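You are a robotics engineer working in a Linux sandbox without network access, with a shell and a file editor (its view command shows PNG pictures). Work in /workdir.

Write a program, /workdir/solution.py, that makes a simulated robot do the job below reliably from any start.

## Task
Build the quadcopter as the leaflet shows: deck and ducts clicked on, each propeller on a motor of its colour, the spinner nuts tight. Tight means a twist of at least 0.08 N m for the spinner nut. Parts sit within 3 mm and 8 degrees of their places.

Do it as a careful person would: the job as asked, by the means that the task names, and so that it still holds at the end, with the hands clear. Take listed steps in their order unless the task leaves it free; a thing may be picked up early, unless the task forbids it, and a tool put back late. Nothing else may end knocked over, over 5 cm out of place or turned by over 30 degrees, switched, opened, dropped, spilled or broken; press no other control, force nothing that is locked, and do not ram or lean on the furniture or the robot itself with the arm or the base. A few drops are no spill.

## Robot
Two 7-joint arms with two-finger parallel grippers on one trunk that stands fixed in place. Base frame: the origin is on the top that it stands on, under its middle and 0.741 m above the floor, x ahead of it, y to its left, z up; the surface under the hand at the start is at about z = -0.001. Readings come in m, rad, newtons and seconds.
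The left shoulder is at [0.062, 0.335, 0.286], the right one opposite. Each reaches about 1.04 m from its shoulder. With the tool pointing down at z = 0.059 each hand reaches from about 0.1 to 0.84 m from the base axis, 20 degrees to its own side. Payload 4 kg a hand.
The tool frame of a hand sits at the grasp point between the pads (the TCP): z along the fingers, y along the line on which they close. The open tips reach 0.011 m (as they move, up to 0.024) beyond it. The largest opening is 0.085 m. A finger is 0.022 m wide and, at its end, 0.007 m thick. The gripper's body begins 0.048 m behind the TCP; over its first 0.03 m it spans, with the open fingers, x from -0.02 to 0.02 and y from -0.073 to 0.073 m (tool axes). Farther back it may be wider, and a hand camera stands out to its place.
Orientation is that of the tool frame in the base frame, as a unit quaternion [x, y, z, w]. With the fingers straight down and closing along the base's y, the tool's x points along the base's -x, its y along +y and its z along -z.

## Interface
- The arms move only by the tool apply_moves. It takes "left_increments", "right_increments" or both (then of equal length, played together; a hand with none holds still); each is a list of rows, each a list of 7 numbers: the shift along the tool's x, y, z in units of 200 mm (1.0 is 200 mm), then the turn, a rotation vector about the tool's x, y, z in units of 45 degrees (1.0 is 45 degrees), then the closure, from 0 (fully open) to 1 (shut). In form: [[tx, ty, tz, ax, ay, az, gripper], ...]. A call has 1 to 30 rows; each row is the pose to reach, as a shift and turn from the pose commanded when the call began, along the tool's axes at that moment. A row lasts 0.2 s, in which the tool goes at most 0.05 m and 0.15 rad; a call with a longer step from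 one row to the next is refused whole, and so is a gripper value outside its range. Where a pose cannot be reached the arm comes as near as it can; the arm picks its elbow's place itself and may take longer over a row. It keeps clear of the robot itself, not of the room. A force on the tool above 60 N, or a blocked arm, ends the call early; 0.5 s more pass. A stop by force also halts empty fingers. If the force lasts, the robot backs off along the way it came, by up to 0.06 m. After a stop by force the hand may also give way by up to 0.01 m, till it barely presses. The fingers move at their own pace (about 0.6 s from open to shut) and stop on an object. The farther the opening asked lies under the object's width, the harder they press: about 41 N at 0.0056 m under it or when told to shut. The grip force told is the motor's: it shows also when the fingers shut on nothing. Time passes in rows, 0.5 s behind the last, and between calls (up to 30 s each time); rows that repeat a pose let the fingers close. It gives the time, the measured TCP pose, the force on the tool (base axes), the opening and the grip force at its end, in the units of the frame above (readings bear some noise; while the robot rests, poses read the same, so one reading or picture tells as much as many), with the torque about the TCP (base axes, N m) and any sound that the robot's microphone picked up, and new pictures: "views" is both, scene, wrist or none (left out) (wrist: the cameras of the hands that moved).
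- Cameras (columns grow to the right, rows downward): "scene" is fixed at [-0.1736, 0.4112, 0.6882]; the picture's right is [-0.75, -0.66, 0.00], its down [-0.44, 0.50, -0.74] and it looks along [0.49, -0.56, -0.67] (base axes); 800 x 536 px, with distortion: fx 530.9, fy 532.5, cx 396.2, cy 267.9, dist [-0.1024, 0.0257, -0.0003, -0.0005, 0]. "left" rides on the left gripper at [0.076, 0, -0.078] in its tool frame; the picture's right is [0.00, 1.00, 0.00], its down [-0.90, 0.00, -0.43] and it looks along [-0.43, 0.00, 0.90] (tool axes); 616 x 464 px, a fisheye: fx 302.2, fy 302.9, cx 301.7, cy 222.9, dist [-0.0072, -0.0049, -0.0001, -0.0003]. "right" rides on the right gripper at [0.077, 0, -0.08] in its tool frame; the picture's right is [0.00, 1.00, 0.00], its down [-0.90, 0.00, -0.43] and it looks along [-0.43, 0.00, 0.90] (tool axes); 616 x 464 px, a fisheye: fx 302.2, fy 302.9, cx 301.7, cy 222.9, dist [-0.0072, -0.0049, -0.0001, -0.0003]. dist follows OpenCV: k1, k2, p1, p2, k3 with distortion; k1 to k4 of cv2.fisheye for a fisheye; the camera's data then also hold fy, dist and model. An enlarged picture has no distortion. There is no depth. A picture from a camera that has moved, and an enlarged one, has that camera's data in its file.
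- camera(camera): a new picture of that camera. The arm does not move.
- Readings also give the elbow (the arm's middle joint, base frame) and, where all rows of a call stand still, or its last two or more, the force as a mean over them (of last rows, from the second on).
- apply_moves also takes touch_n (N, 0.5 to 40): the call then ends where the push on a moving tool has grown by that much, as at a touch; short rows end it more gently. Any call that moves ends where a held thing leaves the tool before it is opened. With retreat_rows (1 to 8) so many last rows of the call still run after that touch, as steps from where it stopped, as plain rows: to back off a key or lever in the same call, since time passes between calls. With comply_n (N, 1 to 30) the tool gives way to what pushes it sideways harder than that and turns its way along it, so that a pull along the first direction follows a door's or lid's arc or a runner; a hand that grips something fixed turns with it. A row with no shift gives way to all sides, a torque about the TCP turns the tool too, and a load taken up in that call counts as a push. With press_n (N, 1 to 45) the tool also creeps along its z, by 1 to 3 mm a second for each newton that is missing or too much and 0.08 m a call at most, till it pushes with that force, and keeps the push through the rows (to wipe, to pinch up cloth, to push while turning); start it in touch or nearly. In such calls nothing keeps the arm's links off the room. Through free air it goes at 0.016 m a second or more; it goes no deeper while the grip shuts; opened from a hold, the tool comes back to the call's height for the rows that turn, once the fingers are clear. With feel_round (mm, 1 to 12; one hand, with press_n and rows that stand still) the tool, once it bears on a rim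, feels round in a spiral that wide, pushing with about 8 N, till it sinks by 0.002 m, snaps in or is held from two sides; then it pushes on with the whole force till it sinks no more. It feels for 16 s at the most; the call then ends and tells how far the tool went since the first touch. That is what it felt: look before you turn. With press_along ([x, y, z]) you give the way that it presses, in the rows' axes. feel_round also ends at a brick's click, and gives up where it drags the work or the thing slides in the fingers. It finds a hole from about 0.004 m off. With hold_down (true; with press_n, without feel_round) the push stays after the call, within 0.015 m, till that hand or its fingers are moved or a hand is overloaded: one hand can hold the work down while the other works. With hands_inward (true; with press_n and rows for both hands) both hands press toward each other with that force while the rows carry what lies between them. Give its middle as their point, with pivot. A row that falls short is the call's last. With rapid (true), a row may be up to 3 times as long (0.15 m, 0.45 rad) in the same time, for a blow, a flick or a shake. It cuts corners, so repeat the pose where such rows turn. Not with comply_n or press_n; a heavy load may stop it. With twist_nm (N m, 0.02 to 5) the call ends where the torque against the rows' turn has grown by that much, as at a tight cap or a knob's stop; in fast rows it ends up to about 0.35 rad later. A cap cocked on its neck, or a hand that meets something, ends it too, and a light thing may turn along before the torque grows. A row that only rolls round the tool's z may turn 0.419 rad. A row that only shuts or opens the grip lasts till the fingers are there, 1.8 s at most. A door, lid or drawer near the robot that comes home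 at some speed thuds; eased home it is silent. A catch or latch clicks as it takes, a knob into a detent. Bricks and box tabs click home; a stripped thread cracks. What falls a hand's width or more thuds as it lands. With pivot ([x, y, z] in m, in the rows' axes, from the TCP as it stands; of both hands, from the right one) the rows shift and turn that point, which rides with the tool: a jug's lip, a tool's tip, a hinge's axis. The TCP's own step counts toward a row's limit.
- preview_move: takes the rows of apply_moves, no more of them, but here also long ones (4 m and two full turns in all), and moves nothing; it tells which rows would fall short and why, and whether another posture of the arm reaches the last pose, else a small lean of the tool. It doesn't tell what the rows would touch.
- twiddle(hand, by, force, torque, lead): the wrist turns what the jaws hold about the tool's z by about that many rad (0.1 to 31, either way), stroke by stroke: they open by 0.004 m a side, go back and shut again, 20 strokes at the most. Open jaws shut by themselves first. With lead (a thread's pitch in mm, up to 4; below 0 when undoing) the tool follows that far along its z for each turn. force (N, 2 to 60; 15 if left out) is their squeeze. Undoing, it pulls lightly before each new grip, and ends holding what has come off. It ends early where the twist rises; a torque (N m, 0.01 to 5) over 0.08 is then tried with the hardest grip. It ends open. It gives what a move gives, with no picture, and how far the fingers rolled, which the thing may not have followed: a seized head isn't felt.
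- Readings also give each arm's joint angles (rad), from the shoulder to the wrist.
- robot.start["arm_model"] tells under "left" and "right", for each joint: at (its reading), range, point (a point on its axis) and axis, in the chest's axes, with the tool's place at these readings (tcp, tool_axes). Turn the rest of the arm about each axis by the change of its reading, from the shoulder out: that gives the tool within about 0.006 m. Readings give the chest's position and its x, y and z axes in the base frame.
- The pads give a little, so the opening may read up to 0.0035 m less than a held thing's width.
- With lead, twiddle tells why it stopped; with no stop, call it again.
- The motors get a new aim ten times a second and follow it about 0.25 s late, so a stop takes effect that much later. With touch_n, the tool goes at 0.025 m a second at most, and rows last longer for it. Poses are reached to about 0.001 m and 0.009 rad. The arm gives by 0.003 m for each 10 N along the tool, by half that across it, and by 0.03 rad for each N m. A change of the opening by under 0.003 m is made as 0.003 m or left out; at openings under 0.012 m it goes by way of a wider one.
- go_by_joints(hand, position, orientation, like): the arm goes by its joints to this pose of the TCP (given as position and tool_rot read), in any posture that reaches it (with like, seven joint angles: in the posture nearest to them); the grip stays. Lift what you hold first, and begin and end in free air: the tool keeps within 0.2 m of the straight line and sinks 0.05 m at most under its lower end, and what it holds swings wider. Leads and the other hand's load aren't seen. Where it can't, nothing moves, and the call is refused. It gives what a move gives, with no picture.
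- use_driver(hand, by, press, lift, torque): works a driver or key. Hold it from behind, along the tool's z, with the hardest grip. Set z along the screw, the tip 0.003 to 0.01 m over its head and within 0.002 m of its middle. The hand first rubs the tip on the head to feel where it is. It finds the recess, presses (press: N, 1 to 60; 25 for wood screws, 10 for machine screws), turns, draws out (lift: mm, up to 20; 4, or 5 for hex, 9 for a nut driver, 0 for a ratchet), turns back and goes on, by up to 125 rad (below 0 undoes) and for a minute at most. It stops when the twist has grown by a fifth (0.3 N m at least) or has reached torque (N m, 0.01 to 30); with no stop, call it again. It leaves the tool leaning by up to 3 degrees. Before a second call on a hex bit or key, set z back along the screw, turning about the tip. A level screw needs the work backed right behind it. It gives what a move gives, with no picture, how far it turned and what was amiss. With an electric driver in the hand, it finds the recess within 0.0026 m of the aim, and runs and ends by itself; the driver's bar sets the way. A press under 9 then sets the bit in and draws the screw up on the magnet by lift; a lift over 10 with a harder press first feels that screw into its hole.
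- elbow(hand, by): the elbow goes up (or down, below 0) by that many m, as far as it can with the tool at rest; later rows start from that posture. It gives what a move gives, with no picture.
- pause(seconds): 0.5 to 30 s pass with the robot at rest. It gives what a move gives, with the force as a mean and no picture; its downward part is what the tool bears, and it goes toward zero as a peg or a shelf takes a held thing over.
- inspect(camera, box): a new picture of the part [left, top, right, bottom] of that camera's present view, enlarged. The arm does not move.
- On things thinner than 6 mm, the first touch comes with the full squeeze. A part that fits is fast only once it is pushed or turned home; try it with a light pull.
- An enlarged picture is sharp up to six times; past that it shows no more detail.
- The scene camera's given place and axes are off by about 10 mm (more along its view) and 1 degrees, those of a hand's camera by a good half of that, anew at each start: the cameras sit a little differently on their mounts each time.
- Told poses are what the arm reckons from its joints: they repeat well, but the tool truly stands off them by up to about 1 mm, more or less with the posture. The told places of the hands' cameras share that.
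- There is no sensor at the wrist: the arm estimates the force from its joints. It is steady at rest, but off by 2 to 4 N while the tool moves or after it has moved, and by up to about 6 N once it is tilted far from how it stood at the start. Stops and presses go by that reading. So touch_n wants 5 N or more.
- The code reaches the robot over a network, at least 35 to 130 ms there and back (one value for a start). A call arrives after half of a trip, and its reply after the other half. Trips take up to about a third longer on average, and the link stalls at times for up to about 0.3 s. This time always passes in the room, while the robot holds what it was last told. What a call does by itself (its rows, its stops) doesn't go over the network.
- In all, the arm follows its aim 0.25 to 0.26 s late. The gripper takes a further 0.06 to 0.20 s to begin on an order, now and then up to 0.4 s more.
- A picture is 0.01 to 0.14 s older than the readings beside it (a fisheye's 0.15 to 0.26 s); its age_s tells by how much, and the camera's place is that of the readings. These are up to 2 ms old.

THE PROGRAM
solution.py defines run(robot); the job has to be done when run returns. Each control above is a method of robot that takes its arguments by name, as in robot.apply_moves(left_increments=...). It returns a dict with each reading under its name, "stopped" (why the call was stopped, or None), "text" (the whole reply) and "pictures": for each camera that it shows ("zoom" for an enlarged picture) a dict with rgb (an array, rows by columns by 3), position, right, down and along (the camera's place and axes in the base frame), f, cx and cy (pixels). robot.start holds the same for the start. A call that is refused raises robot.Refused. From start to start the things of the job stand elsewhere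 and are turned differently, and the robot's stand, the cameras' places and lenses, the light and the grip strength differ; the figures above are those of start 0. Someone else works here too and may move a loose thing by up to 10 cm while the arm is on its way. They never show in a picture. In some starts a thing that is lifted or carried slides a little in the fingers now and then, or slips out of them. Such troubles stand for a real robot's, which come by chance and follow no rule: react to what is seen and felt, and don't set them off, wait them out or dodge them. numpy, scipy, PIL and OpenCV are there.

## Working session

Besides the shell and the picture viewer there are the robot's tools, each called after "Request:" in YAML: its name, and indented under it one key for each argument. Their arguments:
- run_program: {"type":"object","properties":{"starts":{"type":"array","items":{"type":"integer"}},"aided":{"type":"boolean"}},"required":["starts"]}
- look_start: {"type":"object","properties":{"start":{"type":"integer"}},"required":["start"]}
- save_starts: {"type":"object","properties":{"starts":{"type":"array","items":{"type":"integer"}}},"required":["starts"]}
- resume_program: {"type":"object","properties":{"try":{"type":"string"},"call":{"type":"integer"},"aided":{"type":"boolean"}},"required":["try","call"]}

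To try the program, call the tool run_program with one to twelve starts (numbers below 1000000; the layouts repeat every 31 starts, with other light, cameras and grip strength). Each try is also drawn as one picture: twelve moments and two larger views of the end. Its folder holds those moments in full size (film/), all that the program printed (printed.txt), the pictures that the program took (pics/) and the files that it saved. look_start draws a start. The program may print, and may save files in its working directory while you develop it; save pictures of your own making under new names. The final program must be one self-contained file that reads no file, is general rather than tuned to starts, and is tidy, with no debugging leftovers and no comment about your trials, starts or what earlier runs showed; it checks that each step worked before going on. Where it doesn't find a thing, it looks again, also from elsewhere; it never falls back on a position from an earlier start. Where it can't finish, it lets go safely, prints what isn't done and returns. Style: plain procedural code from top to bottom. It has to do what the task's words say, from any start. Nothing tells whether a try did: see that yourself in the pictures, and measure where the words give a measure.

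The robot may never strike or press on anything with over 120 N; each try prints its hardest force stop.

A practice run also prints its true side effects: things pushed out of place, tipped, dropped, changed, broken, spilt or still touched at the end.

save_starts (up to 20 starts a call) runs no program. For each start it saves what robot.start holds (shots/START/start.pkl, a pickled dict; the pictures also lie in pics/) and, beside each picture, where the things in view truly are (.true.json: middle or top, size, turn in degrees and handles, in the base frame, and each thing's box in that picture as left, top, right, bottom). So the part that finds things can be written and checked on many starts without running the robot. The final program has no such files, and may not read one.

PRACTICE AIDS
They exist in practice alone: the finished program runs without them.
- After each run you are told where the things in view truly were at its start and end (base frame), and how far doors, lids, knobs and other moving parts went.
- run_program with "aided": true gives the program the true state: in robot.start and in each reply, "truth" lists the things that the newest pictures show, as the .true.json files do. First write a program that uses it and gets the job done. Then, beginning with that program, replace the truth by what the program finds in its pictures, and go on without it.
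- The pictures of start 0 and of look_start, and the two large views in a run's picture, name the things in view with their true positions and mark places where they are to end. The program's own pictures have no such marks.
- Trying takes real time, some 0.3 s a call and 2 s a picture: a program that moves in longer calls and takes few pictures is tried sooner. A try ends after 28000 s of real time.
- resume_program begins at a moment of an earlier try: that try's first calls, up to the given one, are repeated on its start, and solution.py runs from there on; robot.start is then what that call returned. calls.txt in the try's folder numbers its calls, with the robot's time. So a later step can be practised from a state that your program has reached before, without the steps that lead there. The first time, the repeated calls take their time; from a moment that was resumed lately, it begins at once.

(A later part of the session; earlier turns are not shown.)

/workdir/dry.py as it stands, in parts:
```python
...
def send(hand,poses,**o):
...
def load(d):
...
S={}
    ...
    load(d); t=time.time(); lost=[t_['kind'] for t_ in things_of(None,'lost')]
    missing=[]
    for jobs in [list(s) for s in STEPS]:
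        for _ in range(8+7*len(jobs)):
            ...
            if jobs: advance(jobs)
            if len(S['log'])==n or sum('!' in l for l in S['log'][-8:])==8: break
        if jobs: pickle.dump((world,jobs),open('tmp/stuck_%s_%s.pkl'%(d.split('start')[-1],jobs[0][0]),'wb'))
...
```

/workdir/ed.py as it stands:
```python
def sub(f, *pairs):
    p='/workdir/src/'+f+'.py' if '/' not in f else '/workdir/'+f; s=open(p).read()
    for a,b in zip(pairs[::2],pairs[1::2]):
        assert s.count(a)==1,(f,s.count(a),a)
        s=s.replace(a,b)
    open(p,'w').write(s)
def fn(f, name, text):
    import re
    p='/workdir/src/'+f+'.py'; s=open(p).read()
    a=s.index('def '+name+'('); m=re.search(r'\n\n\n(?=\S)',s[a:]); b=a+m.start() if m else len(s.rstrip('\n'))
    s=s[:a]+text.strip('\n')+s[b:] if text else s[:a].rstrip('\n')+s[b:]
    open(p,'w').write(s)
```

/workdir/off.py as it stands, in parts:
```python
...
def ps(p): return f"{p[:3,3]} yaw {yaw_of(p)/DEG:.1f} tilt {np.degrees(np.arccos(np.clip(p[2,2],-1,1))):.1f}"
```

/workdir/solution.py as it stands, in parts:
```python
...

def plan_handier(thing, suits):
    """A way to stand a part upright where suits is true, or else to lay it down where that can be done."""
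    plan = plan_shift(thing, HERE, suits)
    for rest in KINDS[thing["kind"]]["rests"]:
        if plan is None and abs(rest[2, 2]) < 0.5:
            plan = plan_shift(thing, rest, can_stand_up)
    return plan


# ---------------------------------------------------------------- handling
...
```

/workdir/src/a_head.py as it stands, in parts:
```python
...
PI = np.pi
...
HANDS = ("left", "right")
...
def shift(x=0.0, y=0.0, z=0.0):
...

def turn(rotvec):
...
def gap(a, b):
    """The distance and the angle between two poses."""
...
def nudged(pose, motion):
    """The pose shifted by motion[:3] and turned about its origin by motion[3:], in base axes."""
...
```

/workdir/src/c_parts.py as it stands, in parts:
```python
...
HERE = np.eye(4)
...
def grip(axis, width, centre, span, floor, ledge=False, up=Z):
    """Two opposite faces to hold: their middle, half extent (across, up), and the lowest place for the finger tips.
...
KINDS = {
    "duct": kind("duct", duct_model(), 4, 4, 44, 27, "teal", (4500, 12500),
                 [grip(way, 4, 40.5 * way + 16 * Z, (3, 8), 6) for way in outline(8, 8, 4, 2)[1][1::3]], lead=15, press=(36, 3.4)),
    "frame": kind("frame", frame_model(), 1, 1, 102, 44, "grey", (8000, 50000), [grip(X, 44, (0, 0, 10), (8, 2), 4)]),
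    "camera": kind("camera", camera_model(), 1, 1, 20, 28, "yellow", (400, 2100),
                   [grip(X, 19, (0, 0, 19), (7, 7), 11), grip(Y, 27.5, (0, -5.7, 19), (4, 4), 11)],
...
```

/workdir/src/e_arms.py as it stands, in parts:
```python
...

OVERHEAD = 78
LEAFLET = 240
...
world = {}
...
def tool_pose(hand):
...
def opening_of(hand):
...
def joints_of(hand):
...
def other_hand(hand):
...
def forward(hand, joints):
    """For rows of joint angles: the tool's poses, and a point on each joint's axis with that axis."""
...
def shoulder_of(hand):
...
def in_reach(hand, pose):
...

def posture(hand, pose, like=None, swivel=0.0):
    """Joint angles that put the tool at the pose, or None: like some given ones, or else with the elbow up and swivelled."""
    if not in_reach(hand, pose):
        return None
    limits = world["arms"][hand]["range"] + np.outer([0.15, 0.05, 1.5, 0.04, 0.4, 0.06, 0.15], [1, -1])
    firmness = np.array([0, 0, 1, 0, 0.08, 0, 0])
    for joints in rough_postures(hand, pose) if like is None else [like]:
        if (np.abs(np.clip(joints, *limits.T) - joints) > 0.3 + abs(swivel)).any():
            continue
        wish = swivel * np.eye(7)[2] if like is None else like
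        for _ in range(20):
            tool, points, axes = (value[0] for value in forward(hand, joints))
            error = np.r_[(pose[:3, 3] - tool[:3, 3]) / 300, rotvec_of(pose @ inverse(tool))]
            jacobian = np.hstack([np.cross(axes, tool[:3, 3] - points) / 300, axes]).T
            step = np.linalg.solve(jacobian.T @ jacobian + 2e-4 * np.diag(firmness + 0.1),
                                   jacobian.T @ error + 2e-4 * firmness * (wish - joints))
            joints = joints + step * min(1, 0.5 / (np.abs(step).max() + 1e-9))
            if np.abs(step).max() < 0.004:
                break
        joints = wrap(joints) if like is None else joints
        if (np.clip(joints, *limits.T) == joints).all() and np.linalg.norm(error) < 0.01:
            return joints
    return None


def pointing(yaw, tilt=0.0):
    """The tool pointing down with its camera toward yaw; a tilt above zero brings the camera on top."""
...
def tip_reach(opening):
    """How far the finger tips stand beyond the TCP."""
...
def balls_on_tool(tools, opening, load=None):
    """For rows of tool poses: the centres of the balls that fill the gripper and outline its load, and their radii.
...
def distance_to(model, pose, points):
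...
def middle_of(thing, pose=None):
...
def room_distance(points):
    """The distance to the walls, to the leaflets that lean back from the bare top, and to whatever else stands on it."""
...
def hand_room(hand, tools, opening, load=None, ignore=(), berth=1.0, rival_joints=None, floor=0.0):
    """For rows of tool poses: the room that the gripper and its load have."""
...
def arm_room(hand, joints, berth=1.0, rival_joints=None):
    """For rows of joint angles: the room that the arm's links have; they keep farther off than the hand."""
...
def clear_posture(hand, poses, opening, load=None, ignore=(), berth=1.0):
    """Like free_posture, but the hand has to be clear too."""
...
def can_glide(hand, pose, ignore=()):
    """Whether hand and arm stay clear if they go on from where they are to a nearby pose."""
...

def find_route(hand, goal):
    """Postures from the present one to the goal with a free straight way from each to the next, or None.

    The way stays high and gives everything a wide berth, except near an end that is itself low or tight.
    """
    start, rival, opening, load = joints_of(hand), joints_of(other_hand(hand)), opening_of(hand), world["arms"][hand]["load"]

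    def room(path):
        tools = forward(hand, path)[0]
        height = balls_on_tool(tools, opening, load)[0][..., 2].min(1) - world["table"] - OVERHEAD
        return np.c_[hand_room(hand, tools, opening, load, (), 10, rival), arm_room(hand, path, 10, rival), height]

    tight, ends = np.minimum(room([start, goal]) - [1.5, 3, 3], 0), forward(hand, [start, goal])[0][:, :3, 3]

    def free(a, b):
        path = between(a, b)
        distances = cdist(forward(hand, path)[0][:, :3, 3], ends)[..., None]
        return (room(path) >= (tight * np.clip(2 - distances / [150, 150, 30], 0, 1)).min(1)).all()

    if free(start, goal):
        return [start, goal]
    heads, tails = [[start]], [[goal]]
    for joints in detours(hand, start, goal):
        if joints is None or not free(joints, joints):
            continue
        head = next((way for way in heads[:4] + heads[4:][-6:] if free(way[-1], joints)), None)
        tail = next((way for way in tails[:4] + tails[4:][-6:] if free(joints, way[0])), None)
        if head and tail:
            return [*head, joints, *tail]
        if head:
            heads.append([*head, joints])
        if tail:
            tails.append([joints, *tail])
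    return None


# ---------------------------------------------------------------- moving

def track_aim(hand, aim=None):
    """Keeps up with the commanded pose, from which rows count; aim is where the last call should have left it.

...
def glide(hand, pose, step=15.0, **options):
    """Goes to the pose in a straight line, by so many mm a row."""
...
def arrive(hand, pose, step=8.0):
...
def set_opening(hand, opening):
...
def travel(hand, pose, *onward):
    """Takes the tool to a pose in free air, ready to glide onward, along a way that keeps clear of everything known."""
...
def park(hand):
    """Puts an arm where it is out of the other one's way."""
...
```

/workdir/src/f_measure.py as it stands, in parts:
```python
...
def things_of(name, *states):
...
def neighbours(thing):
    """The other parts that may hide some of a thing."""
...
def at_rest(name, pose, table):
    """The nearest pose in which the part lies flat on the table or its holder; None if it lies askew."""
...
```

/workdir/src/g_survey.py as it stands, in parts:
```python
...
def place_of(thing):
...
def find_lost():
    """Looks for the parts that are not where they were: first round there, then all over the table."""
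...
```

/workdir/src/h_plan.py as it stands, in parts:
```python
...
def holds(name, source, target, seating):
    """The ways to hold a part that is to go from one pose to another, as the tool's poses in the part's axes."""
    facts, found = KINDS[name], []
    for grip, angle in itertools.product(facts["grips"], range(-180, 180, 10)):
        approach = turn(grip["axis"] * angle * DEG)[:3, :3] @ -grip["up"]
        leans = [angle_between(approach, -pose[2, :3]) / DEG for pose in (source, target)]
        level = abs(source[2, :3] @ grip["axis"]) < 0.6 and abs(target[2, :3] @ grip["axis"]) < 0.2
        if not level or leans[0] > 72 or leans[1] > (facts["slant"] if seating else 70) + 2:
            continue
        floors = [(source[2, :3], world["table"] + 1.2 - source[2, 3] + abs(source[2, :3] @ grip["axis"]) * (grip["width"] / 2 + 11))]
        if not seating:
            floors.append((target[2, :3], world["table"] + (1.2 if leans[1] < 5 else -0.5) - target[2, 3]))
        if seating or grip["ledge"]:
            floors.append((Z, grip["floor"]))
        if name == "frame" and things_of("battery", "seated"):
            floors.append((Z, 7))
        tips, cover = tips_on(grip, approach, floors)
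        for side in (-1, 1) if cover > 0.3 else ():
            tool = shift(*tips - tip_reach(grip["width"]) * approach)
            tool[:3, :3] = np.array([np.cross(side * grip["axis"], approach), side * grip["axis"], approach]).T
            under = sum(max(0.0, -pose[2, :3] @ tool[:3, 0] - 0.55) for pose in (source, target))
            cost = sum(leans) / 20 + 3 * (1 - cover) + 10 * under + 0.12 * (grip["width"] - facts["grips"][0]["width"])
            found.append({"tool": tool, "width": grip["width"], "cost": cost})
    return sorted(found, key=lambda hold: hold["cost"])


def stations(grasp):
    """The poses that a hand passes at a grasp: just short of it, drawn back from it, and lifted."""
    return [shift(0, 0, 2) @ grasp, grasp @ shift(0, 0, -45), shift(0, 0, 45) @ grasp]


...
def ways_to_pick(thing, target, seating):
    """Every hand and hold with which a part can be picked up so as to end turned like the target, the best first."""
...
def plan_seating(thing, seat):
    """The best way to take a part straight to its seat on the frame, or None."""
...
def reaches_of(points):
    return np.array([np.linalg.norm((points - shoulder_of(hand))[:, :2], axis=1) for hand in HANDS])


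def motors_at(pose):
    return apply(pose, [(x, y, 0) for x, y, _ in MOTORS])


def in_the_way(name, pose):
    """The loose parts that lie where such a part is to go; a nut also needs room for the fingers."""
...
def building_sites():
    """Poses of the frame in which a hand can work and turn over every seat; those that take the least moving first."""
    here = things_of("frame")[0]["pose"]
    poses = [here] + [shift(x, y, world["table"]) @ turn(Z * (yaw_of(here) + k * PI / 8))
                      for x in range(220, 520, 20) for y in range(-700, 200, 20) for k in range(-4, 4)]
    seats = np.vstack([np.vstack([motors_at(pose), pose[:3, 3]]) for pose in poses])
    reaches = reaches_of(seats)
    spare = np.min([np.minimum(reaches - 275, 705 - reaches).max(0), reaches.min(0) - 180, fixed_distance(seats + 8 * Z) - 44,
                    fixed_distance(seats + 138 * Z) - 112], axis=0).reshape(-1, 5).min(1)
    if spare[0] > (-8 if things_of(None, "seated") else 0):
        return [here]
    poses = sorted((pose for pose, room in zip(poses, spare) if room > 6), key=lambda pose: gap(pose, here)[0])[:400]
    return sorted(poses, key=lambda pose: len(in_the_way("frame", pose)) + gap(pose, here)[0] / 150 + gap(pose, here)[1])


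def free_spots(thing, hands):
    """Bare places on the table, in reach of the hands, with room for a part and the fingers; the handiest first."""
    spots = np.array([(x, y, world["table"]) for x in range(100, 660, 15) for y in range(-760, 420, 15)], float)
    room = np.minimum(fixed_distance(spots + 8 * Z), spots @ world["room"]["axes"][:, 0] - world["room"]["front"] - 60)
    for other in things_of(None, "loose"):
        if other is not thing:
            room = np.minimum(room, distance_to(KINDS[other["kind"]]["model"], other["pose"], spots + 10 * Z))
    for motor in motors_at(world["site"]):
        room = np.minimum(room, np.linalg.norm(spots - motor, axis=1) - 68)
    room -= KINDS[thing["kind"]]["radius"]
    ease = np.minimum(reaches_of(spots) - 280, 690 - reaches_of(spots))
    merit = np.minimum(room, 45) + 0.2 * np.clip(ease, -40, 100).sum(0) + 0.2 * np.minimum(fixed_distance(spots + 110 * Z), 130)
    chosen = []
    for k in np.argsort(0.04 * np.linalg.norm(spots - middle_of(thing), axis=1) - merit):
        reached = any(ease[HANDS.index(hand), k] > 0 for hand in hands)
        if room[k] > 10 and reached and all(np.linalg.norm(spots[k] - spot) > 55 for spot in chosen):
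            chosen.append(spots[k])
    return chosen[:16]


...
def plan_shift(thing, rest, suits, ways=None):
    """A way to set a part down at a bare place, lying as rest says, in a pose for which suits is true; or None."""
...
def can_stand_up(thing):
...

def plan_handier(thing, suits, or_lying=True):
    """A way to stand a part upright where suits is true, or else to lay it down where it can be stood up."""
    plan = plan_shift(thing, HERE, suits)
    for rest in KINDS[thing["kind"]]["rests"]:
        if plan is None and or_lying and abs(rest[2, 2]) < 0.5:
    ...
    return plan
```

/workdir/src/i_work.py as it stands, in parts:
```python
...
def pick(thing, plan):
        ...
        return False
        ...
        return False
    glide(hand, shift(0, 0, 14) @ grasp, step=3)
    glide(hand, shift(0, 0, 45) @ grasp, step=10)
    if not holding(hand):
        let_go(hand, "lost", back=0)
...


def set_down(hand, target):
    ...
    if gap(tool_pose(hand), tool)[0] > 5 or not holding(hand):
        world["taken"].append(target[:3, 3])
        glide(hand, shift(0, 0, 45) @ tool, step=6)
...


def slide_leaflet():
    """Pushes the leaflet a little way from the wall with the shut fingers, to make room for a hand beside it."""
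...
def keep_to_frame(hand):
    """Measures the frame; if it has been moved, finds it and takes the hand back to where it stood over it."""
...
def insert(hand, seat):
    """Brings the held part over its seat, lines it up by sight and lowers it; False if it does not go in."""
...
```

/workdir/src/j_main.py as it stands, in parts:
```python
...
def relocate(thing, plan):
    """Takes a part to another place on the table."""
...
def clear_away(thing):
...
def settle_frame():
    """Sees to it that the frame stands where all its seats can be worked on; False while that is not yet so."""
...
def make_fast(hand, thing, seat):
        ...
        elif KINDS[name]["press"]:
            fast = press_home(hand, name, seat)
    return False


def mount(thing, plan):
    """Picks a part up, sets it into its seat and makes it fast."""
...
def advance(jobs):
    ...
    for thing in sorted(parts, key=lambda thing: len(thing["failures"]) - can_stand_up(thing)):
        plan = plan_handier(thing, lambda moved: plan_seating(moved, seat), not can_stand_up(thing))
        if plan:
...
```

```bash
cd /workdir && cat > tmp/a13.py <<'E'
__name__='x'; exec(open('/workdir/dry.py').read())
def why(hand,T,o,t):
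    if not in_reach(hand,T): return 'reach'
    def parts(c,r):
        D={'room':room_distance(c)-r,'table':c[:,2]-world['table']+2-r}
        for i,(m,p,g) in enumerate(world['fixtures']): D['fix%d'%i]=distance_to(m,p,c)-g-r+1
        for x in things_of(None,'loose','seated'):
            if x is not t: D[x['kind']+str(id(x))[-3:]]=distance_to(KINDS[x['kind']]['model'],x['pose'],c)-r
        return ' '.join('%s %.1f(r%d)'%(k,v.min()-1,r[v.argmin()]) for k,v in D.items() if v.min()<1)
    h=hand_room(hand,[T],o,ignore=[t])[0]
    if h<0: c,r=balls_on_tool([T],o); return 'H%.1f '%h+parts(c[0],r+1.5*(r>8))
    out=[]
    for s in (-1.2,-.8,-.4,0,.4,.8,1.2):
        j=posture(hand,T,swivel=s); out.append('-' if j is None else '%d'%arm_room(hand,j)[0])
    return 'A '+' '.join(out)
def stuck(n):
    w,jobs=pickle.load(open(f'tmp/stuck_{n}.pkl','rb')); world.clear(); world.update(w); S.update(t=0,wall=1e3,log=[]); return jobs
if len(sys.argv)>1:
  for n in ('2_nut','7_nut','19_nut'):
    jobs=stuck(n); t=things_of('nut','loose')[0]; F=things_of('frame')[0]['pose']; seat=F@jobs[0][1]
    print(n,ps(t['pose']),can_stand_up(t),reaches_of(seat[None,:3,3]).T,len(free_spots(t,HANDS)))
    h=holds('nut',shift(0,0,world['table']),seat,True)[0]
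    for hand in HANDS: print([why(hand,shift(0,0,2)@seat@turn(Z*k*PI/2)@h['tool'],24,t) for k in range(4)])
    W=ways_to_pick(t,shift(0,0,world['table']),False); print([(w['hand'],round(w['cost'],1),w['tool'][:3,2].round(2),w['tool'][2,0].round(1)) for w in W[:7]])
  for n in ('5_deck','9_deck','5_nut'):
    jobs=stuck(n); k=jobs[0][0]; t=things_of(k,'loose')[0]; rest=at_rest(k,t['pose'],world['table']); print(n)
    for h in holds(k,rest,rest,False):
        T=rest@h['tool']; w=[why('right',P,h['width']+8,t) for P in stations(T)]
        if w[0]!='reach' and (k!='nut' or w[0][0]=='A' or float(w[0][1:].split()[0])>-4) and T[2,0]>-.7: print('  w%d z%s xup %.1f'%(h['width'],T[:3,2],T[2,0]),w)
E
python3 tmp/a13.py 1
```

```text
2_nut [465.12 -70.99   2.02] yaw 29.1 tilt 90.0 True [[518.57 288.26]] 16
['A 140 136 132 130 109 60 0', 'A 140 136 132 130 109 60 0', 'A 140 136 133 130 109 61 0', 'A 140 134 - 130 109 61 0']
['A -1 54 75 93 - 110 71', 'A -2 29 75 93 111 86 71', 'A -2 54 75 93 111 86 71', 'A -2 54 75 93 111 86 71']
[('left', np.float64(10.2), array([ 0.94,  0.  , -0.34]), np.float64(-0.9)), ('right', np.float64(11.6), array([ 0.94,  0.  , -0.34]), np.float64(-0.9))]
7_nut [  92.87 -677.02    6.99] yaw -116.9 tilt 90.0 True [[605.68 216.54]] 16
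['A 62 60 - 58 58 48 4', 'A 64 62 60 59 59 49 5', 'A 65 63 61 59 60 49 5', 'A 64 62 60 59 59 49 4']
['reach', 'reach', 'reach', 'reach']
[('right', np.float64(6.5), array([ 0.94,  0.  , -0.34]), np.float64(0.9)), ('right', np.float64(10.9), array([ 0.94,  0.  , -0.34]), np.float64(-0.9))]
19_nut [421.36 -16.32   6.62] yaw -78.8 tilt 90.0 True [[613.49 205.09]] 16
['A 52 50 48 47 47 45 2', 'A 52 50 48 47 47 46 2', 'A 52 50 - - 47 45 2', 'A 52 50 48 47 47 45 2']
['reach', 'reach', 'reach', 'reach']
[('right', np.float64(5.5), array([ 0.94,  0.  , -0.34]), np.float64(0.9)), ('left', np.float64(6.5), array([ 0.94,  0.  , -0.34]), np.float64(0.9)), ('left', np.float64(10.8), array([ 0.94,  0.  , -0.34]), np.float64(-0.9)), ('right', np.float64(11.1), array([ 0.94,  0.  , -0.34]), np.float64(-0.9)), ('right', np.float64(12.7), array([ 0.87,  0.  , -0.5 ]), np.float64(-0.9))]
5_deck
  w37 z[ 0.23  0.45 -0.87] xup 0.5 ['H-72.1 room -72.1(r42)', 'H-93.8 room -93.8(r42)', 'H-72.1 room -72.1(r42)']
  w37 z[ 0.23  0.45 -0.87] xup -0.5 ['H-72.1 room -72.1(r42)', 'H-93.8 room -93.8(r42)', 'H-72.1 room -72.1(r42)']
  w37 z[ 0.29  0.57 -0.77] xup 0.6 ['H-111.6 room -111.6(r42)', 'H-139.5 room -139.5(r42)', 'H-111.6 room -111.6(r42)']
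  w37 z[ 0.35  0.68 -0.64] xup 0.8 ['H-144.8 room -144.8(r42)', 'H-178.0 room -178.0(r42)', 'H-144.8 room -144.8(r42)']
  w59 z[-0.45  0.23 -0.87] xup 0.5 ['A -215 -150 -83 -53 -9 1 -1', 'A -182 -107 -63 - -16 -9 -1', 'A -174 -99 -55 -15 -10 -3 4']
  w59 z[-0.45  0.23 -0.87] xup -0.5 ['A -215 -149 -83 -23 -8 2 5', 'A -182 -107 -44 -19 -15 -8 0', 'A -174 -98 -38 -13 -9 -2 5']
  w37 z[ 0.39  0.77 -0.5 ] xup 0.9 ['H-170.4 room -170.4(r42)', 'H-208.0 room -208.0(r42)', 'H-170.4 room -170.4(r42)']
  w37 z[ 0.29  0.57 -0.77] xup -0.6 ['H-111.6 room -111.6(r42)', 'H-139.5 room -139.5(r42)', 'H-111.6 room -111.6(r42)']
  w37 z[ 0.43  0.84 -0.34] xup 0.9 ['H-189.7 room -189.7(r42) table -3.1(r21)', 'H-230.4 room -230.4(r42)', 'H-189.7 room -189.7(r42)']
  w59 z[-0.57  0.29 -0.77] xup 0.6 ['A -229 -171 -101 -64 -23 -14 -8', 'A -211 -142 -95 - -31 -24 -15', 'A -206 -135 -86 - -23 -17 -7']
  w59 z[-0.68  0.35 -0.64] xup 0.8 ['A -234 -189 -118 -76 -34 -26 -16', 'A -225 -169 -121 - -43 -37 -28', 'A -224 -164 -93 - -34 -28 -19']
  w59 z[-0.77  0.39 -0.5 ] xup 0.9 ['A -230 -202 -133 - -42 -36 -26', 'H-6.8 room -6.8(r42)', 'A -231 -186 -115 - -42 -37 -28']
  w59 z[ 0.77 -0.39 -0.5 ] xup 0.9 ['A 27 100 102 - -48 -152 -192', 'A 38 89 112 - -9 -113 -179', 'reach']
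  w59 z[-0.57  0.29 -0.77] xup -0.6 ['A -228 -170 -100 -32 -22 -13 -7', 'A -211 -142 -72 -33 -30 -23 -14', 'A -206 -134 -67 -26 -22 -16 -6']
  w59 z[-0.84  0.43 -0.34] xup 0.9 ['H-5.0 room -1.7(r42) table -4.4(r21)', 'H-13.0 room -13.0(r42)', 'H-1.7 room -1.7(r42)']
  w59 z[ 0.84 -0.43 -0.34] xup 0.9 ['H-5.0 table -4.4(r21)', 'A -14 63 72 - -12 -121 -', 'A 17 92 103 - -34 -140 -183']
9_deck
  w37 z[-0.35  0.36 -0.87] xup -0.5 ['A -130 -88 -47 -33 -26 -24 -31', 'H-6.4 room -6.4(r42)', 'A -96 -44 -37 -33 -27 -21 -28']
  w37 z[-0.35  0.36 -0.87] xup 0.5 ['A -130 -88 -47 - -26 -25 -32', 'H-6.4 room -6.4(r42)', 'A -96 -45 -38 - -28 -21 -29']
  w37 z[-0.44  0.46 -0.77] xup 0.6 ['H-21.5 room -21.5(r42)', 'H-45.0 room -45.0(r42)', 'H-21.5 room -21.5(r42)']
  w37 z[-0.53  0.55 -0.64] xup 0.8 ['H-49.4 room -49.4(r42)', 'H-77.5 room -77.5(r42)', 'H-49.4 room -49.4(r42)']
  w37 z[-0.6   0.63 -0.5 ] xup 0.9 ['H-71.1 room -71.1(r42)', 'H-102.8 room -102.8(r42)', 'H-71.1 room -71.1(r42)']
  w37 z[-0.44  0.46 -0.77] xup -0.6 ['H-21.5 room -21.5(r42)', 'H-45.0 room -45.0(r42)', 'H-21.5 room -21.5(r42)']
  w37 z[-0.65  0.68 -0.34] xup 0.9 ['H-87.3 room -87.3(r42) table -3.1(r21)', 'H-121.7 room -121.7(r42)', 'H-87.3 room -87.3(r42)']
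  w59 z[ 0.46  0.44 -0.77] xup 0.6 ['A -19 -8 -19 -55 -76 -112 -140', 'A -32 -28 -37 -44 -55 -85 -127', 'A -16 -11 -20 -27 -42 -70 -112']
  w59 z[ 0.55  0.53 -0.64] xup 0.8 ['A -37 -34 -43 -79 -104 -141 -157', 'H-16.1 room -16.1(r42)', 'A -35 -36 -43 -49 -71 -112 -146']
  w59 z[ 0.63  0.6  -0.5 ] xup 0.9 ['H-11.3 room -11.3(r42)', 'H-34.0 room -34.0(r42)', 'H-11.3 room -11.3(r42)']
  w59 z[-0.63 -0.6  -0.5 ] xup 0.9 ['H-12.1 duct824 -12.1(r21)', 'A -26 49 87 91 88 80 76', 'A -49 27 137 156 156 147 100']
  w59 z[ 0.46  0.44 -0.77] xup -0.6 ['A -19 -8 -19 -38 -76 -112 -140', 'A -32 -28 -36 -42 -44 -85 -127', 'A -16 -11 -20 -25 -32 -70 -112']
  w59 z[ 0.68  0.65 -0.34] xup 0.9 ['H-22.8 room -22.8(r42) table -4.4(r21)', 'H-47.3 room -47.3(r42)', 'H-22.8 room -22.8(r42)']
  w59 z[-0.68 -0.65 -0.34] xup 0.9 ['H-19.3 table -4.4(r21) duct824 -19.3(r21)', 'H-13.2 duct824 -13.2(r21)', 'A - 23 58 62 61 50 33']
5_nut
  w23 z[-0.41  0.49 -0.77] xup 0.6 ['H-3.0 fix0 -3.0(r1)', 'A -211 -149 -88 - -38 -31 -29', 'H-0.3 ']
  w23 z[-0.49  0.59 -0.64] xup 0.8 ['H-2.3 fix0 -2.3(r1)', 'H-19.2 room -19.2(r42)', 'A -227 -175 -113 - -47 -40 -35']
  w23 z[-0.41  0.49 -0.77] xup -0.6 ['H-3.0 fix0 -3.0(r1)', 'A -211 -149 -87 -42 -37 -30 -28', 'H-0.3 ']
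```

```bash
cd /workdir && python3 - <<'E'
exec(open('ed.py').read())
fn('e_arms','between','''
def between(a, b):
    return np.linspace(a, b, int(np.abs((b - a) * [1, 1, 0.6, 1, 0.6, 0.6, 0.25]).max() / 0.03) + 3)
''')
fn('e_arms','detours','''
def detours(hand, ends):
    """Postures to head for from either end of a way, by turns: first above and behind the ends, then ever farther off."""
    tools, dice = forward(hand, ends)[0], np.random.default_rng(len(world["views"]))
    for (up, back), k in itertools.product(((60, 0), (160, 0), (30, 60), (60, 150)), range(2)):
        yield posture(hand, shift(0, 0, up) @ tools[k] @ shift(0, 0, -back), ends[k])
    for spread in np.linspace(0.3, 1.2, 70):
        for k in range(2):
            aside = spread * np.r_[dice.normal(0, 100, 2), dice.uniform(20, 300), dice.normal(0, 0.4, 3)]
            yield posture(hand, nudged(tools[k], aside), ends[k])
        for k in range(2):
            yield ends[k] + spread * dice.normal(0, 0.6, 7)
        for k in range(2):
            mixture = np.clip(dice.uniform(-0.5, 1.3, 7), 0, 1)
            yield ends[k] + mixture * ((ends[1 - k] if dice.uniform() < 0.5 else world["arms"][hand]["home"]) - ends[k])
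''')
fn('e_arms','find_route','''
def find_route(hand, goal):
    """Postures from the present one to the goal with a free straight way from each to the next, or None.

    The way stays high and gives everything a wide berth, except near an end that is itself low or tight.
    """
    ends, rival, opening, load = [joints_of(hand), goal], joints_of(other_hand(hand)), opening_of(hand), world["arms"][hand]["load"]

    def room(path):
        tools = forward(hand, path)[0]
        centres, radii = balls_on_tool(tools, opening, load)
        height = (centres[..., 2] - radii).min(1) - world["table"] - OVERHEAD
        return np.c_[hand_room(hand, tools, opening, load, (), 10, rival), arm_room(hand, path, 10, rival), height], tools[:, :3, 3]

    def farthest(a, b):
        path = between(a, b)
        spare, places = room(path)
        least = tight - [1.5, 3, 10] + np.maximum(cdist(places, end_places)[..., None] - [150, 150, 0], 0) * [0.06, 0.06, 0.7]
        blocked = np.flatnonzero((spare < np.minimum(least.min(1), 0)).any(1))
        return b if not len(blocked) else path[blocked[0] - 2] if blocked[0] > 2 else None

    def grow(tree, toward):
        way = min(tree, key=lambda way: np.linalg.norm((way[-1] - toward) * [1, 1.5, 0.6, 1, 0.6, 0.6, 0.25]))
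        reached = farthest(way[-1], toward)
        if reached is not None:
            tree.append([*way, reached])
        return reached

    tight, end_places = room(ends)
    if farthest(*ends) is goal:
        return ends
    trees = [[[end]] for end in ends]
    for k, joints in enumerate(detours(hand, ends)):
        node = None if joints is None else grow(trees[k % 2], np.clip(joints, *limits_of(hand)))
        if node is not None and grow(trees[1 - k % 2], node) is node:
            ahead, route = trees[0][-1][1:] + trees[1][-1][-2::-1], ends[:1]
            while ahead:
                skip = next((n for n in range(len(ahead) - 1, 0, -1) if farthest(route[-1], ahead[n]) is ahead[n]), 0)
                route, ahead = [*route, ahead[skip]], ahead[skip + 1:]
            return route
    return None
''')
sub('e_arms','''    limits = world["arms"][hand]["range"] + np.outer([0.15, 0.05, 1.5, 0.04, 0.4, 0.06, 0.15], [1, -1])
    firmness = np.array(''','''    limits, firmness = limits_of(hand), np.array(''','np.abs(np.clip(joints, *limits.T)','np.abs(np.clip(joints, *limits)','(np.clip(joints, *limits.T) ==','(np.clip(joints, *limits) ==',
'def posture(','''def limits_of(hand):
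    return world["arms"][hand]["range"].T + np.outer([1, -1], [0.12, 0.05, 1.5, 0.04, 0.4, 0.06, 0.15])


def posture(''','OVERHEAD = 78','OVERHEAD = 76')
sub('h_plan','shift(0, 0, 45) @ grasp]','shift(0, 0, 22) @ grasp]',
'''            found.append({"tool": tool, "width": grip["width"], "cost": cost})
''','''            centres, radii = balls_on_tool([source @ tool, target @ tool], grip["width"])
            if (centres[..., 2] - radii)[:, radii > 8].min() > world["table"] + 1:
                found.append({"tool": tool, "width": grip["width"], "cost": cost})
''',
'''    return np.array([np.linalg.norm((points - shoulder_of(hand))[:, :2], axis=1) for hand in HANDS])
''','''    return np.array([np.linalg.norm((points - shoulder_of(hand))[:, :2], axis=1) for hand in HANDS])


def ease_of(points):
    """For each hand, how far the points lie within the ring where it works with ease."""
    idle = np.array([[not world["arms"][hand]["calibrated"]] for hand in HANDS])
    return np.minimum(reaches_of(points) - 278, 700 - reaches_of(points)) - 1000 * idle
''',
'''    reaches = reaches_of(seats)
    spare = np.min([np.minimum(reaches - 275, 705 - reaches).max(0), reaches.min(0) - 180,''','''    spare = np.min([ease_of(seats).max(0), reaches_of(seats).min(0) - 180,''',
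'ease = np.minimum(reaches_of(spots) - 280, 690 - reaches_of(spots))','ease = ease_of(spots) - 5',
'''    for other in things_of(None, "loose"):
        if other is not thing:
''','''    for other in things_of(None, "loose", "lost"):
        if other is not thing and other["pose"] is not None:
''',
'''    for motor in motors_at(world["site"]):
        room = np.minimum(room, np.linalg.norm(spots - motor, axis=1) - 68)
''','''    for place, radius in [(motor, 68) for motor in motors_at(world["site"])] + world["taken"]:
        room = np.minimum(room, np.linalg.norm(spots - place, axis=1) - radius)
''')
fn('h_plan','plan_handier','''
def plan_handier(thing, suits):
    """A way to stand a part upright where suits is true, or else to lay it down where it can be stood up."""
    plan = plan_shift(thing, HERE, suits)
    for rest in KINDS[thing["kind"]]["rests"]:
        if plan is None and abs(rest[2, 2]) < 0.5:
            plan = plan_shift(thing, rest, can_stand_up)
    return plan
''')
sub('j_main',', not can_stand_up(thing))',')')
sub('i_work','world["taken"].append(target[:3, 3])','world["taken"].append((target[:3, 3], 30))',
'''    glide(hand, shift(0, 0, 14) @ grasp, step=3)
    glide(hand, shift(0, 0, 45) @ grasp, step=10)
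''','''    glide(hand, shift(0, 0, 45 if can_glide(hand, shift(0, 0, 45) @ grasp) else 22) @ grasp, step=4)
''')
fn('i_work','press_home','''
def press_home(name, seat):
    """Presses with the finger tips on a part that lies on its seat, harder and harder, till it snaps in.

    Returns the hand that stands over the seat afterwards, if any.
    """
    frame, (opening, level) = things_of("frame")[0], KINDS[name]["press"]
    stands = [(hand, seat @ shift(0, 0, level + tip_reach(opening) + 4.5) @ pointing(k * PI / 2)) for hand in HANDS for k in range(4)]
    stands.sort(key=lambda entry: gap(frame["pose"] @ entry[1], tool_pose(entry[0]))[1] + 4 * world["arms"][entry[0]]["parked"])
    for hand, stand in stands:
        poses = [shift(0, 0, z) @ frame["pose"] @ stand for z in (40, 3)]
        if world["arms"][hand]["calibrated"] and clear_posture(hand, poses, opening) is not None and park(other_hand(hand)):
            set_opening(hand, opening)
            if not (travel(hand, *poses) and keep_to_frame(hand) and arrive(hand, frame["pose"] @ stand)):
                return None
            glide(hand, frame["pose"] @ shift(0, 0, -7) @ stand, step=1.5, touch_n=7)
            for force in (18, 27, 36, 45):
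                if not world["snapped"]:
                    send(hand, [world["arms"][hand]["aim"]] * 6, press_n=force)
            for height in (6, 20, 45):
                glide(hand, frame["pose"] @ shift(0, 0, height) @ stand, step=8)
            return hand
    return None
''')
sub('j_main','''            fast = press_home(hand, name, seat)
''','''            hand, fast = press_home(name, seat), world["snapped"]
            if hand is None:
                break
''')
fn('j_main','advance','''
def make_room(parts):
    """Clears the way to parts that no hand can get at: first the leaflet beside them, then their neighbours."""
    depths = [middle_of(thing) @ world["room"]["axes"][:, 0] for thing in parts]
    if world["slot"] is None and max(depths, default=0) > world["room"]["back"] - LEAFLET - 20 and slide_leaflet():
        return True
    world["taken"] += [(place_of(thing), 130) for thing in parts]
    near = [(distance_to(KINDS[other["kind"]]["model"], other["pose"], middle_of(thing)[None])[0], other)
            for thing in parts for other in things_of(None, "loose") if other is not thing and other["kind"] != "frame"]
    return any(distance < 125 and clear_away(other) for distance, other in sorted(near, key=lambda entry: entry[0]))


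def advance(jobs):
    """Does the next thing that brings one of a step's jobs on; a job that is done leaves the list."""
    if things_of(None, "lost"):
        find_lost()
    frame = things_of("frame")[0]
    if frame["state"] == "lost" or not settle_frame():
        return
    jobs.sort(key=lambda job: (1, 0, 2)[min(2, len(in_the_way(job[0], frame["pose"] @ job[1])))])
    name, seat = jobs[0]
    jobs.append(jobs.pop(0))
    blockers = sorted(in_the_way(name, frame["pose"] @ seat), key=lambda thing: thing["kind"] == name)
    if (len(blockers) > 1 or blockers and blockers[0]["kind"] != name) and clear_away(blockers[0]):
        return
    parts = [thing for thing in blockers if thing["kind"] == name] or things_of(name, "loose")
    plans = [(thing, plan_seating(thing, seat)) for thing in parts]
    plans = sorted((entry for entry in plans if entry[1]), key=lambda entry: entry[1]["cost"])
    if plans:
        if mount(*plans[0]):
            jobs.pop()
            world["taken"].clear()
        return
    for thing in sorted(parts, key=lambda thing: len(thing["failures"]) - can_stand_up(thing)):
        plan = plan_handier(thing, lambda moved: plan_seating(moved, seat))
        if plan:
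            if relocate(thing, plan):
                jobs.insert(0, jobs.pop())
            elif len(thing["failures"]) % 3 == 2 and thing["state"] == "loose":
                make_room([thing])
            return
    make_room(parts)
''')
sub('./dry.py',"if len(S['log'])==n or sum","idle=idle+1 if len(S['log'])==n else 0\n            if idle>=len(jobs) or sum","    missing=[]\n","    missing=[]; idle=0\n")
E
export OMP_NUM_THREADS=1; echo runs/017_start{1,2,5,7} runs/020_start{9,12,16} runs/019_start19 | timeout 560 xargs -P2 -n1 timeout 200 python3 dry.py 2>&1 | cut -c1-250
```

```text
Traceback (most recent call last):
  File "/workdir/dry.py", line 61, in <module>
    if jobs: advance(jobs)
             ~~~~~~~^^^^^^
  File "<string>", line 2045, in advance
  File "/workdir/dry.py", line 39, in g
    t=time.time(); src=ps(a[0]['pose']) if isinstance(a[0],dict) else ''; r=f(*a,**k)
                                                                            ~^^^^^^^^
  File "<string>", line 2006, in mount
  File "<string>", line 1749, in pick
  File "/workdir/dry.py", line 39, in g
    t=time.time(); src=ps(a[0]['pose']) if isinstance(a[0],dict) else ''; r=f(*a,**k)
                                                                            ~^^^^^^^^
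  File "<string>", line 999, in travel
  File "<string>", line 919, in find_route
  File "<string>", line 874, in detours
KeyError: 'views'
Traceback (most recent call last):
  File "/workdir/dry.py", line 61, in <module>
    if jobs: advance(jobs)
             ~~~~~~~^^^^^^
  File "<string>", line 2045, in advance
  File "/workdir/dry.py", line 39, in g
    t=time.time(); src=ps(a[0]['pose']) if isinstance(a[0],dict) else ''; r=f(*a,**k)
                                                                            ~^^^^^^^^
  File "<string>", line 2006, in mount
  File "<string>", line 1749, in pick
  File "/workdir/dry.py", line 39, in g
    t=time.time(); src=ps(a[0]['pose']) if isinstance(a[0],dict) else ''; r=f(*a,**k)
                                                                            ~^^^^^^^^
  File "<string>", line 999, in travel
  File "<string>", line 919, in find_route
  File "<string>", line 874, in detours
KeyError: 'views'
Traceback (most recent call last):
  File "/workdir/dry.py", line 61, in <module>
    if jobs: advance(jobs)
             ~~~~~~~^^^^^^
  File "<string>", line 2045, in advance
  File "/workdir/dry.py", line 39, in g
    t=time.time(); src=ps(a[0]['pose']) if isinstance(a[0],dict) else ''; r=f(*a,**k)
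                                                                            ~^^^^^^^^
  File "<string>", line 2007, in mount
  File "<string>", line 1859, in insert
  File "/workdir/dry.py", line 39, in g
    t=time.time(); src=ps(a[0]['pose']) if isinstance(a[0],dict) else ''; r=f(*a,**k)
                                                                            ~^^^^^^^^
  File "<string>", line 999, in travel
  File "<string>", line 919, in find_route
  File "<string>", line 874, in detours
KeyError: 'views'
Traceback (most recent call last):
  File "/workdir/dry.py", line 61, in <module>
    if jobs: advance(jobs)
             ~~~~~~~^^^^^^
  File "<string>", line 2045, in advance
  File "/workdir/dry.py", line 39, in g
    t=time.time(); src=ps(a[0]['pose']) if isinstance(a[0],dict) else ''; r=f(*a,**k)
                                                                            ~^^^^^^^^
  File "<string>", line 2007, in mount
  File "<string>", line 1859, in insert
  File "/workdir/dry.py", line 39, in g
    t=time.time(); src=ps(a[0]['pose']) if isinstance(a[0],dict) else ''; r=f(*a,**k)
                                                                            ~^^^^^^^^
  File "<string>", line 999, in travel
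  File "<string>", line 919, in find_route
  File "<string>", line 874, in detours
KeyError: 'views'
Traceback (most recent call last):
  File "/workdir/dry.py", line 61, in <module>
    if jobs: advance(jobs)
             ~~~~~~~^^^^^^
  File "<string>", line 2033, in advance
  File "<string>", line 1957, in settle_frame
  File "/workdir/dry.py", line 39, in g
    t=time.time(); src=ps(a[0]['pose']) if isinstance(a[0],dict) else ''; r=f(*a,**k)
                                                                            ~^^^^^^^^
  File "<string>", line 1935, in relocate
  File "<string>", line 1749, in pick
  File "/workdir/dry.py", line 39, in g
    t=time.time(); src=ps(a[0]['pose']) if isinstance(a[0],dict) else ''; r=f(*a,**k)
                                                                            ~^^^^^^^^
  File "<string>", line 999, in travel
  File "<string>", line 919, in find_route
  File "<string>", line 874, in detours
KeyError: 'views'
Traceback (most recent call last):
  File "/workdir/dry.py", line 61, in <module>
    if jobs: advance(jobs)
             ~~~~~~~^^^^^^
  File "<string>", line 2052, in advance
  File "/workdir/dry.py", line 39, in g
    t=time.time(); src=ps(a[0]['pose']) if isinstance(a[0],dict) else ''; r=f(*a,**k)
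                                                                            ~^^^^^^^^
  File "<string>", line 1935, in relocate
  File "<string>", line 1781, in set_down
  File "/workdir/dry.py", line 39, in g
    t=time.time(); src=ps(a[0]['pose']) if isinstance(a[0],dict) else ''; r=f(*a,**k)
                                                                            ~^^^^^^^^
  File "<string>", line 999, in travel
  File "<string>", line 919, in find_route
  File "<string>", line 874, in detours
KeyError: 'views'
Traceback (most recent call last):
  File "/workdir/dry.py", line 61, in <module>
    if jobs: advance(jobs)
             ~~~~~~~^^^^^^
  File "<string>", line 2045, in advance
  File "/workdir/dry.py", line 39, in g
    t=time.time(); src=ps(a[0]['pose']) if isinstance(a[0],dict) else ''; r=f(*a,**k)
                                                                            ~^^^^^^^^
  File "<string>", line 2006, in mount
  File "<string>", line 1749, in pick
  File "/workdir/dry.py", line 39, in g
    t=time.time(); src=ps(a[0]['pose']) if isinstance(a[0],dict) else ''; r=f(*a,**k)
                                                                            ~^^^^^^^^
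  File "<string>", line 999, in travel
  File "<string>", line 919, in find_route
  File "<string>", line 874, in detours
KeyError: 'views'
Traceback (most recent call last):
  File "/workdir/dry.py", line 61, in <module>
    if jobs: advance(jobs)
             ~~~~~~~^^^^^^
  File "<string>", line 2033, in advance
  File "<string>", line 1957, in settle_frame
  File "/workdir/dry.py", line 39, in g
    t=time.time(); src=ps(a[0]['pose']) if isinstance(a[0],dict) else ''; r=f(*a,**k)
                                                                            ~^^^^^^^^
  File "<string>", line 1935, in relocate
  File "<string>", line 1749, in pick
  File "/workdir/dry.py", line 39, in g
    t=time.time(); src=ps(a[0]['pose']) if isinstance(a[0],dict) else ''; r=f(*a,**k)
                                                                            ~^^^^^^^^
  File "<string>", line 999, in travel
  File "<string>", line 919, in find_route
  File "<string>", line 874, in detours
KeyError: 'views'
```

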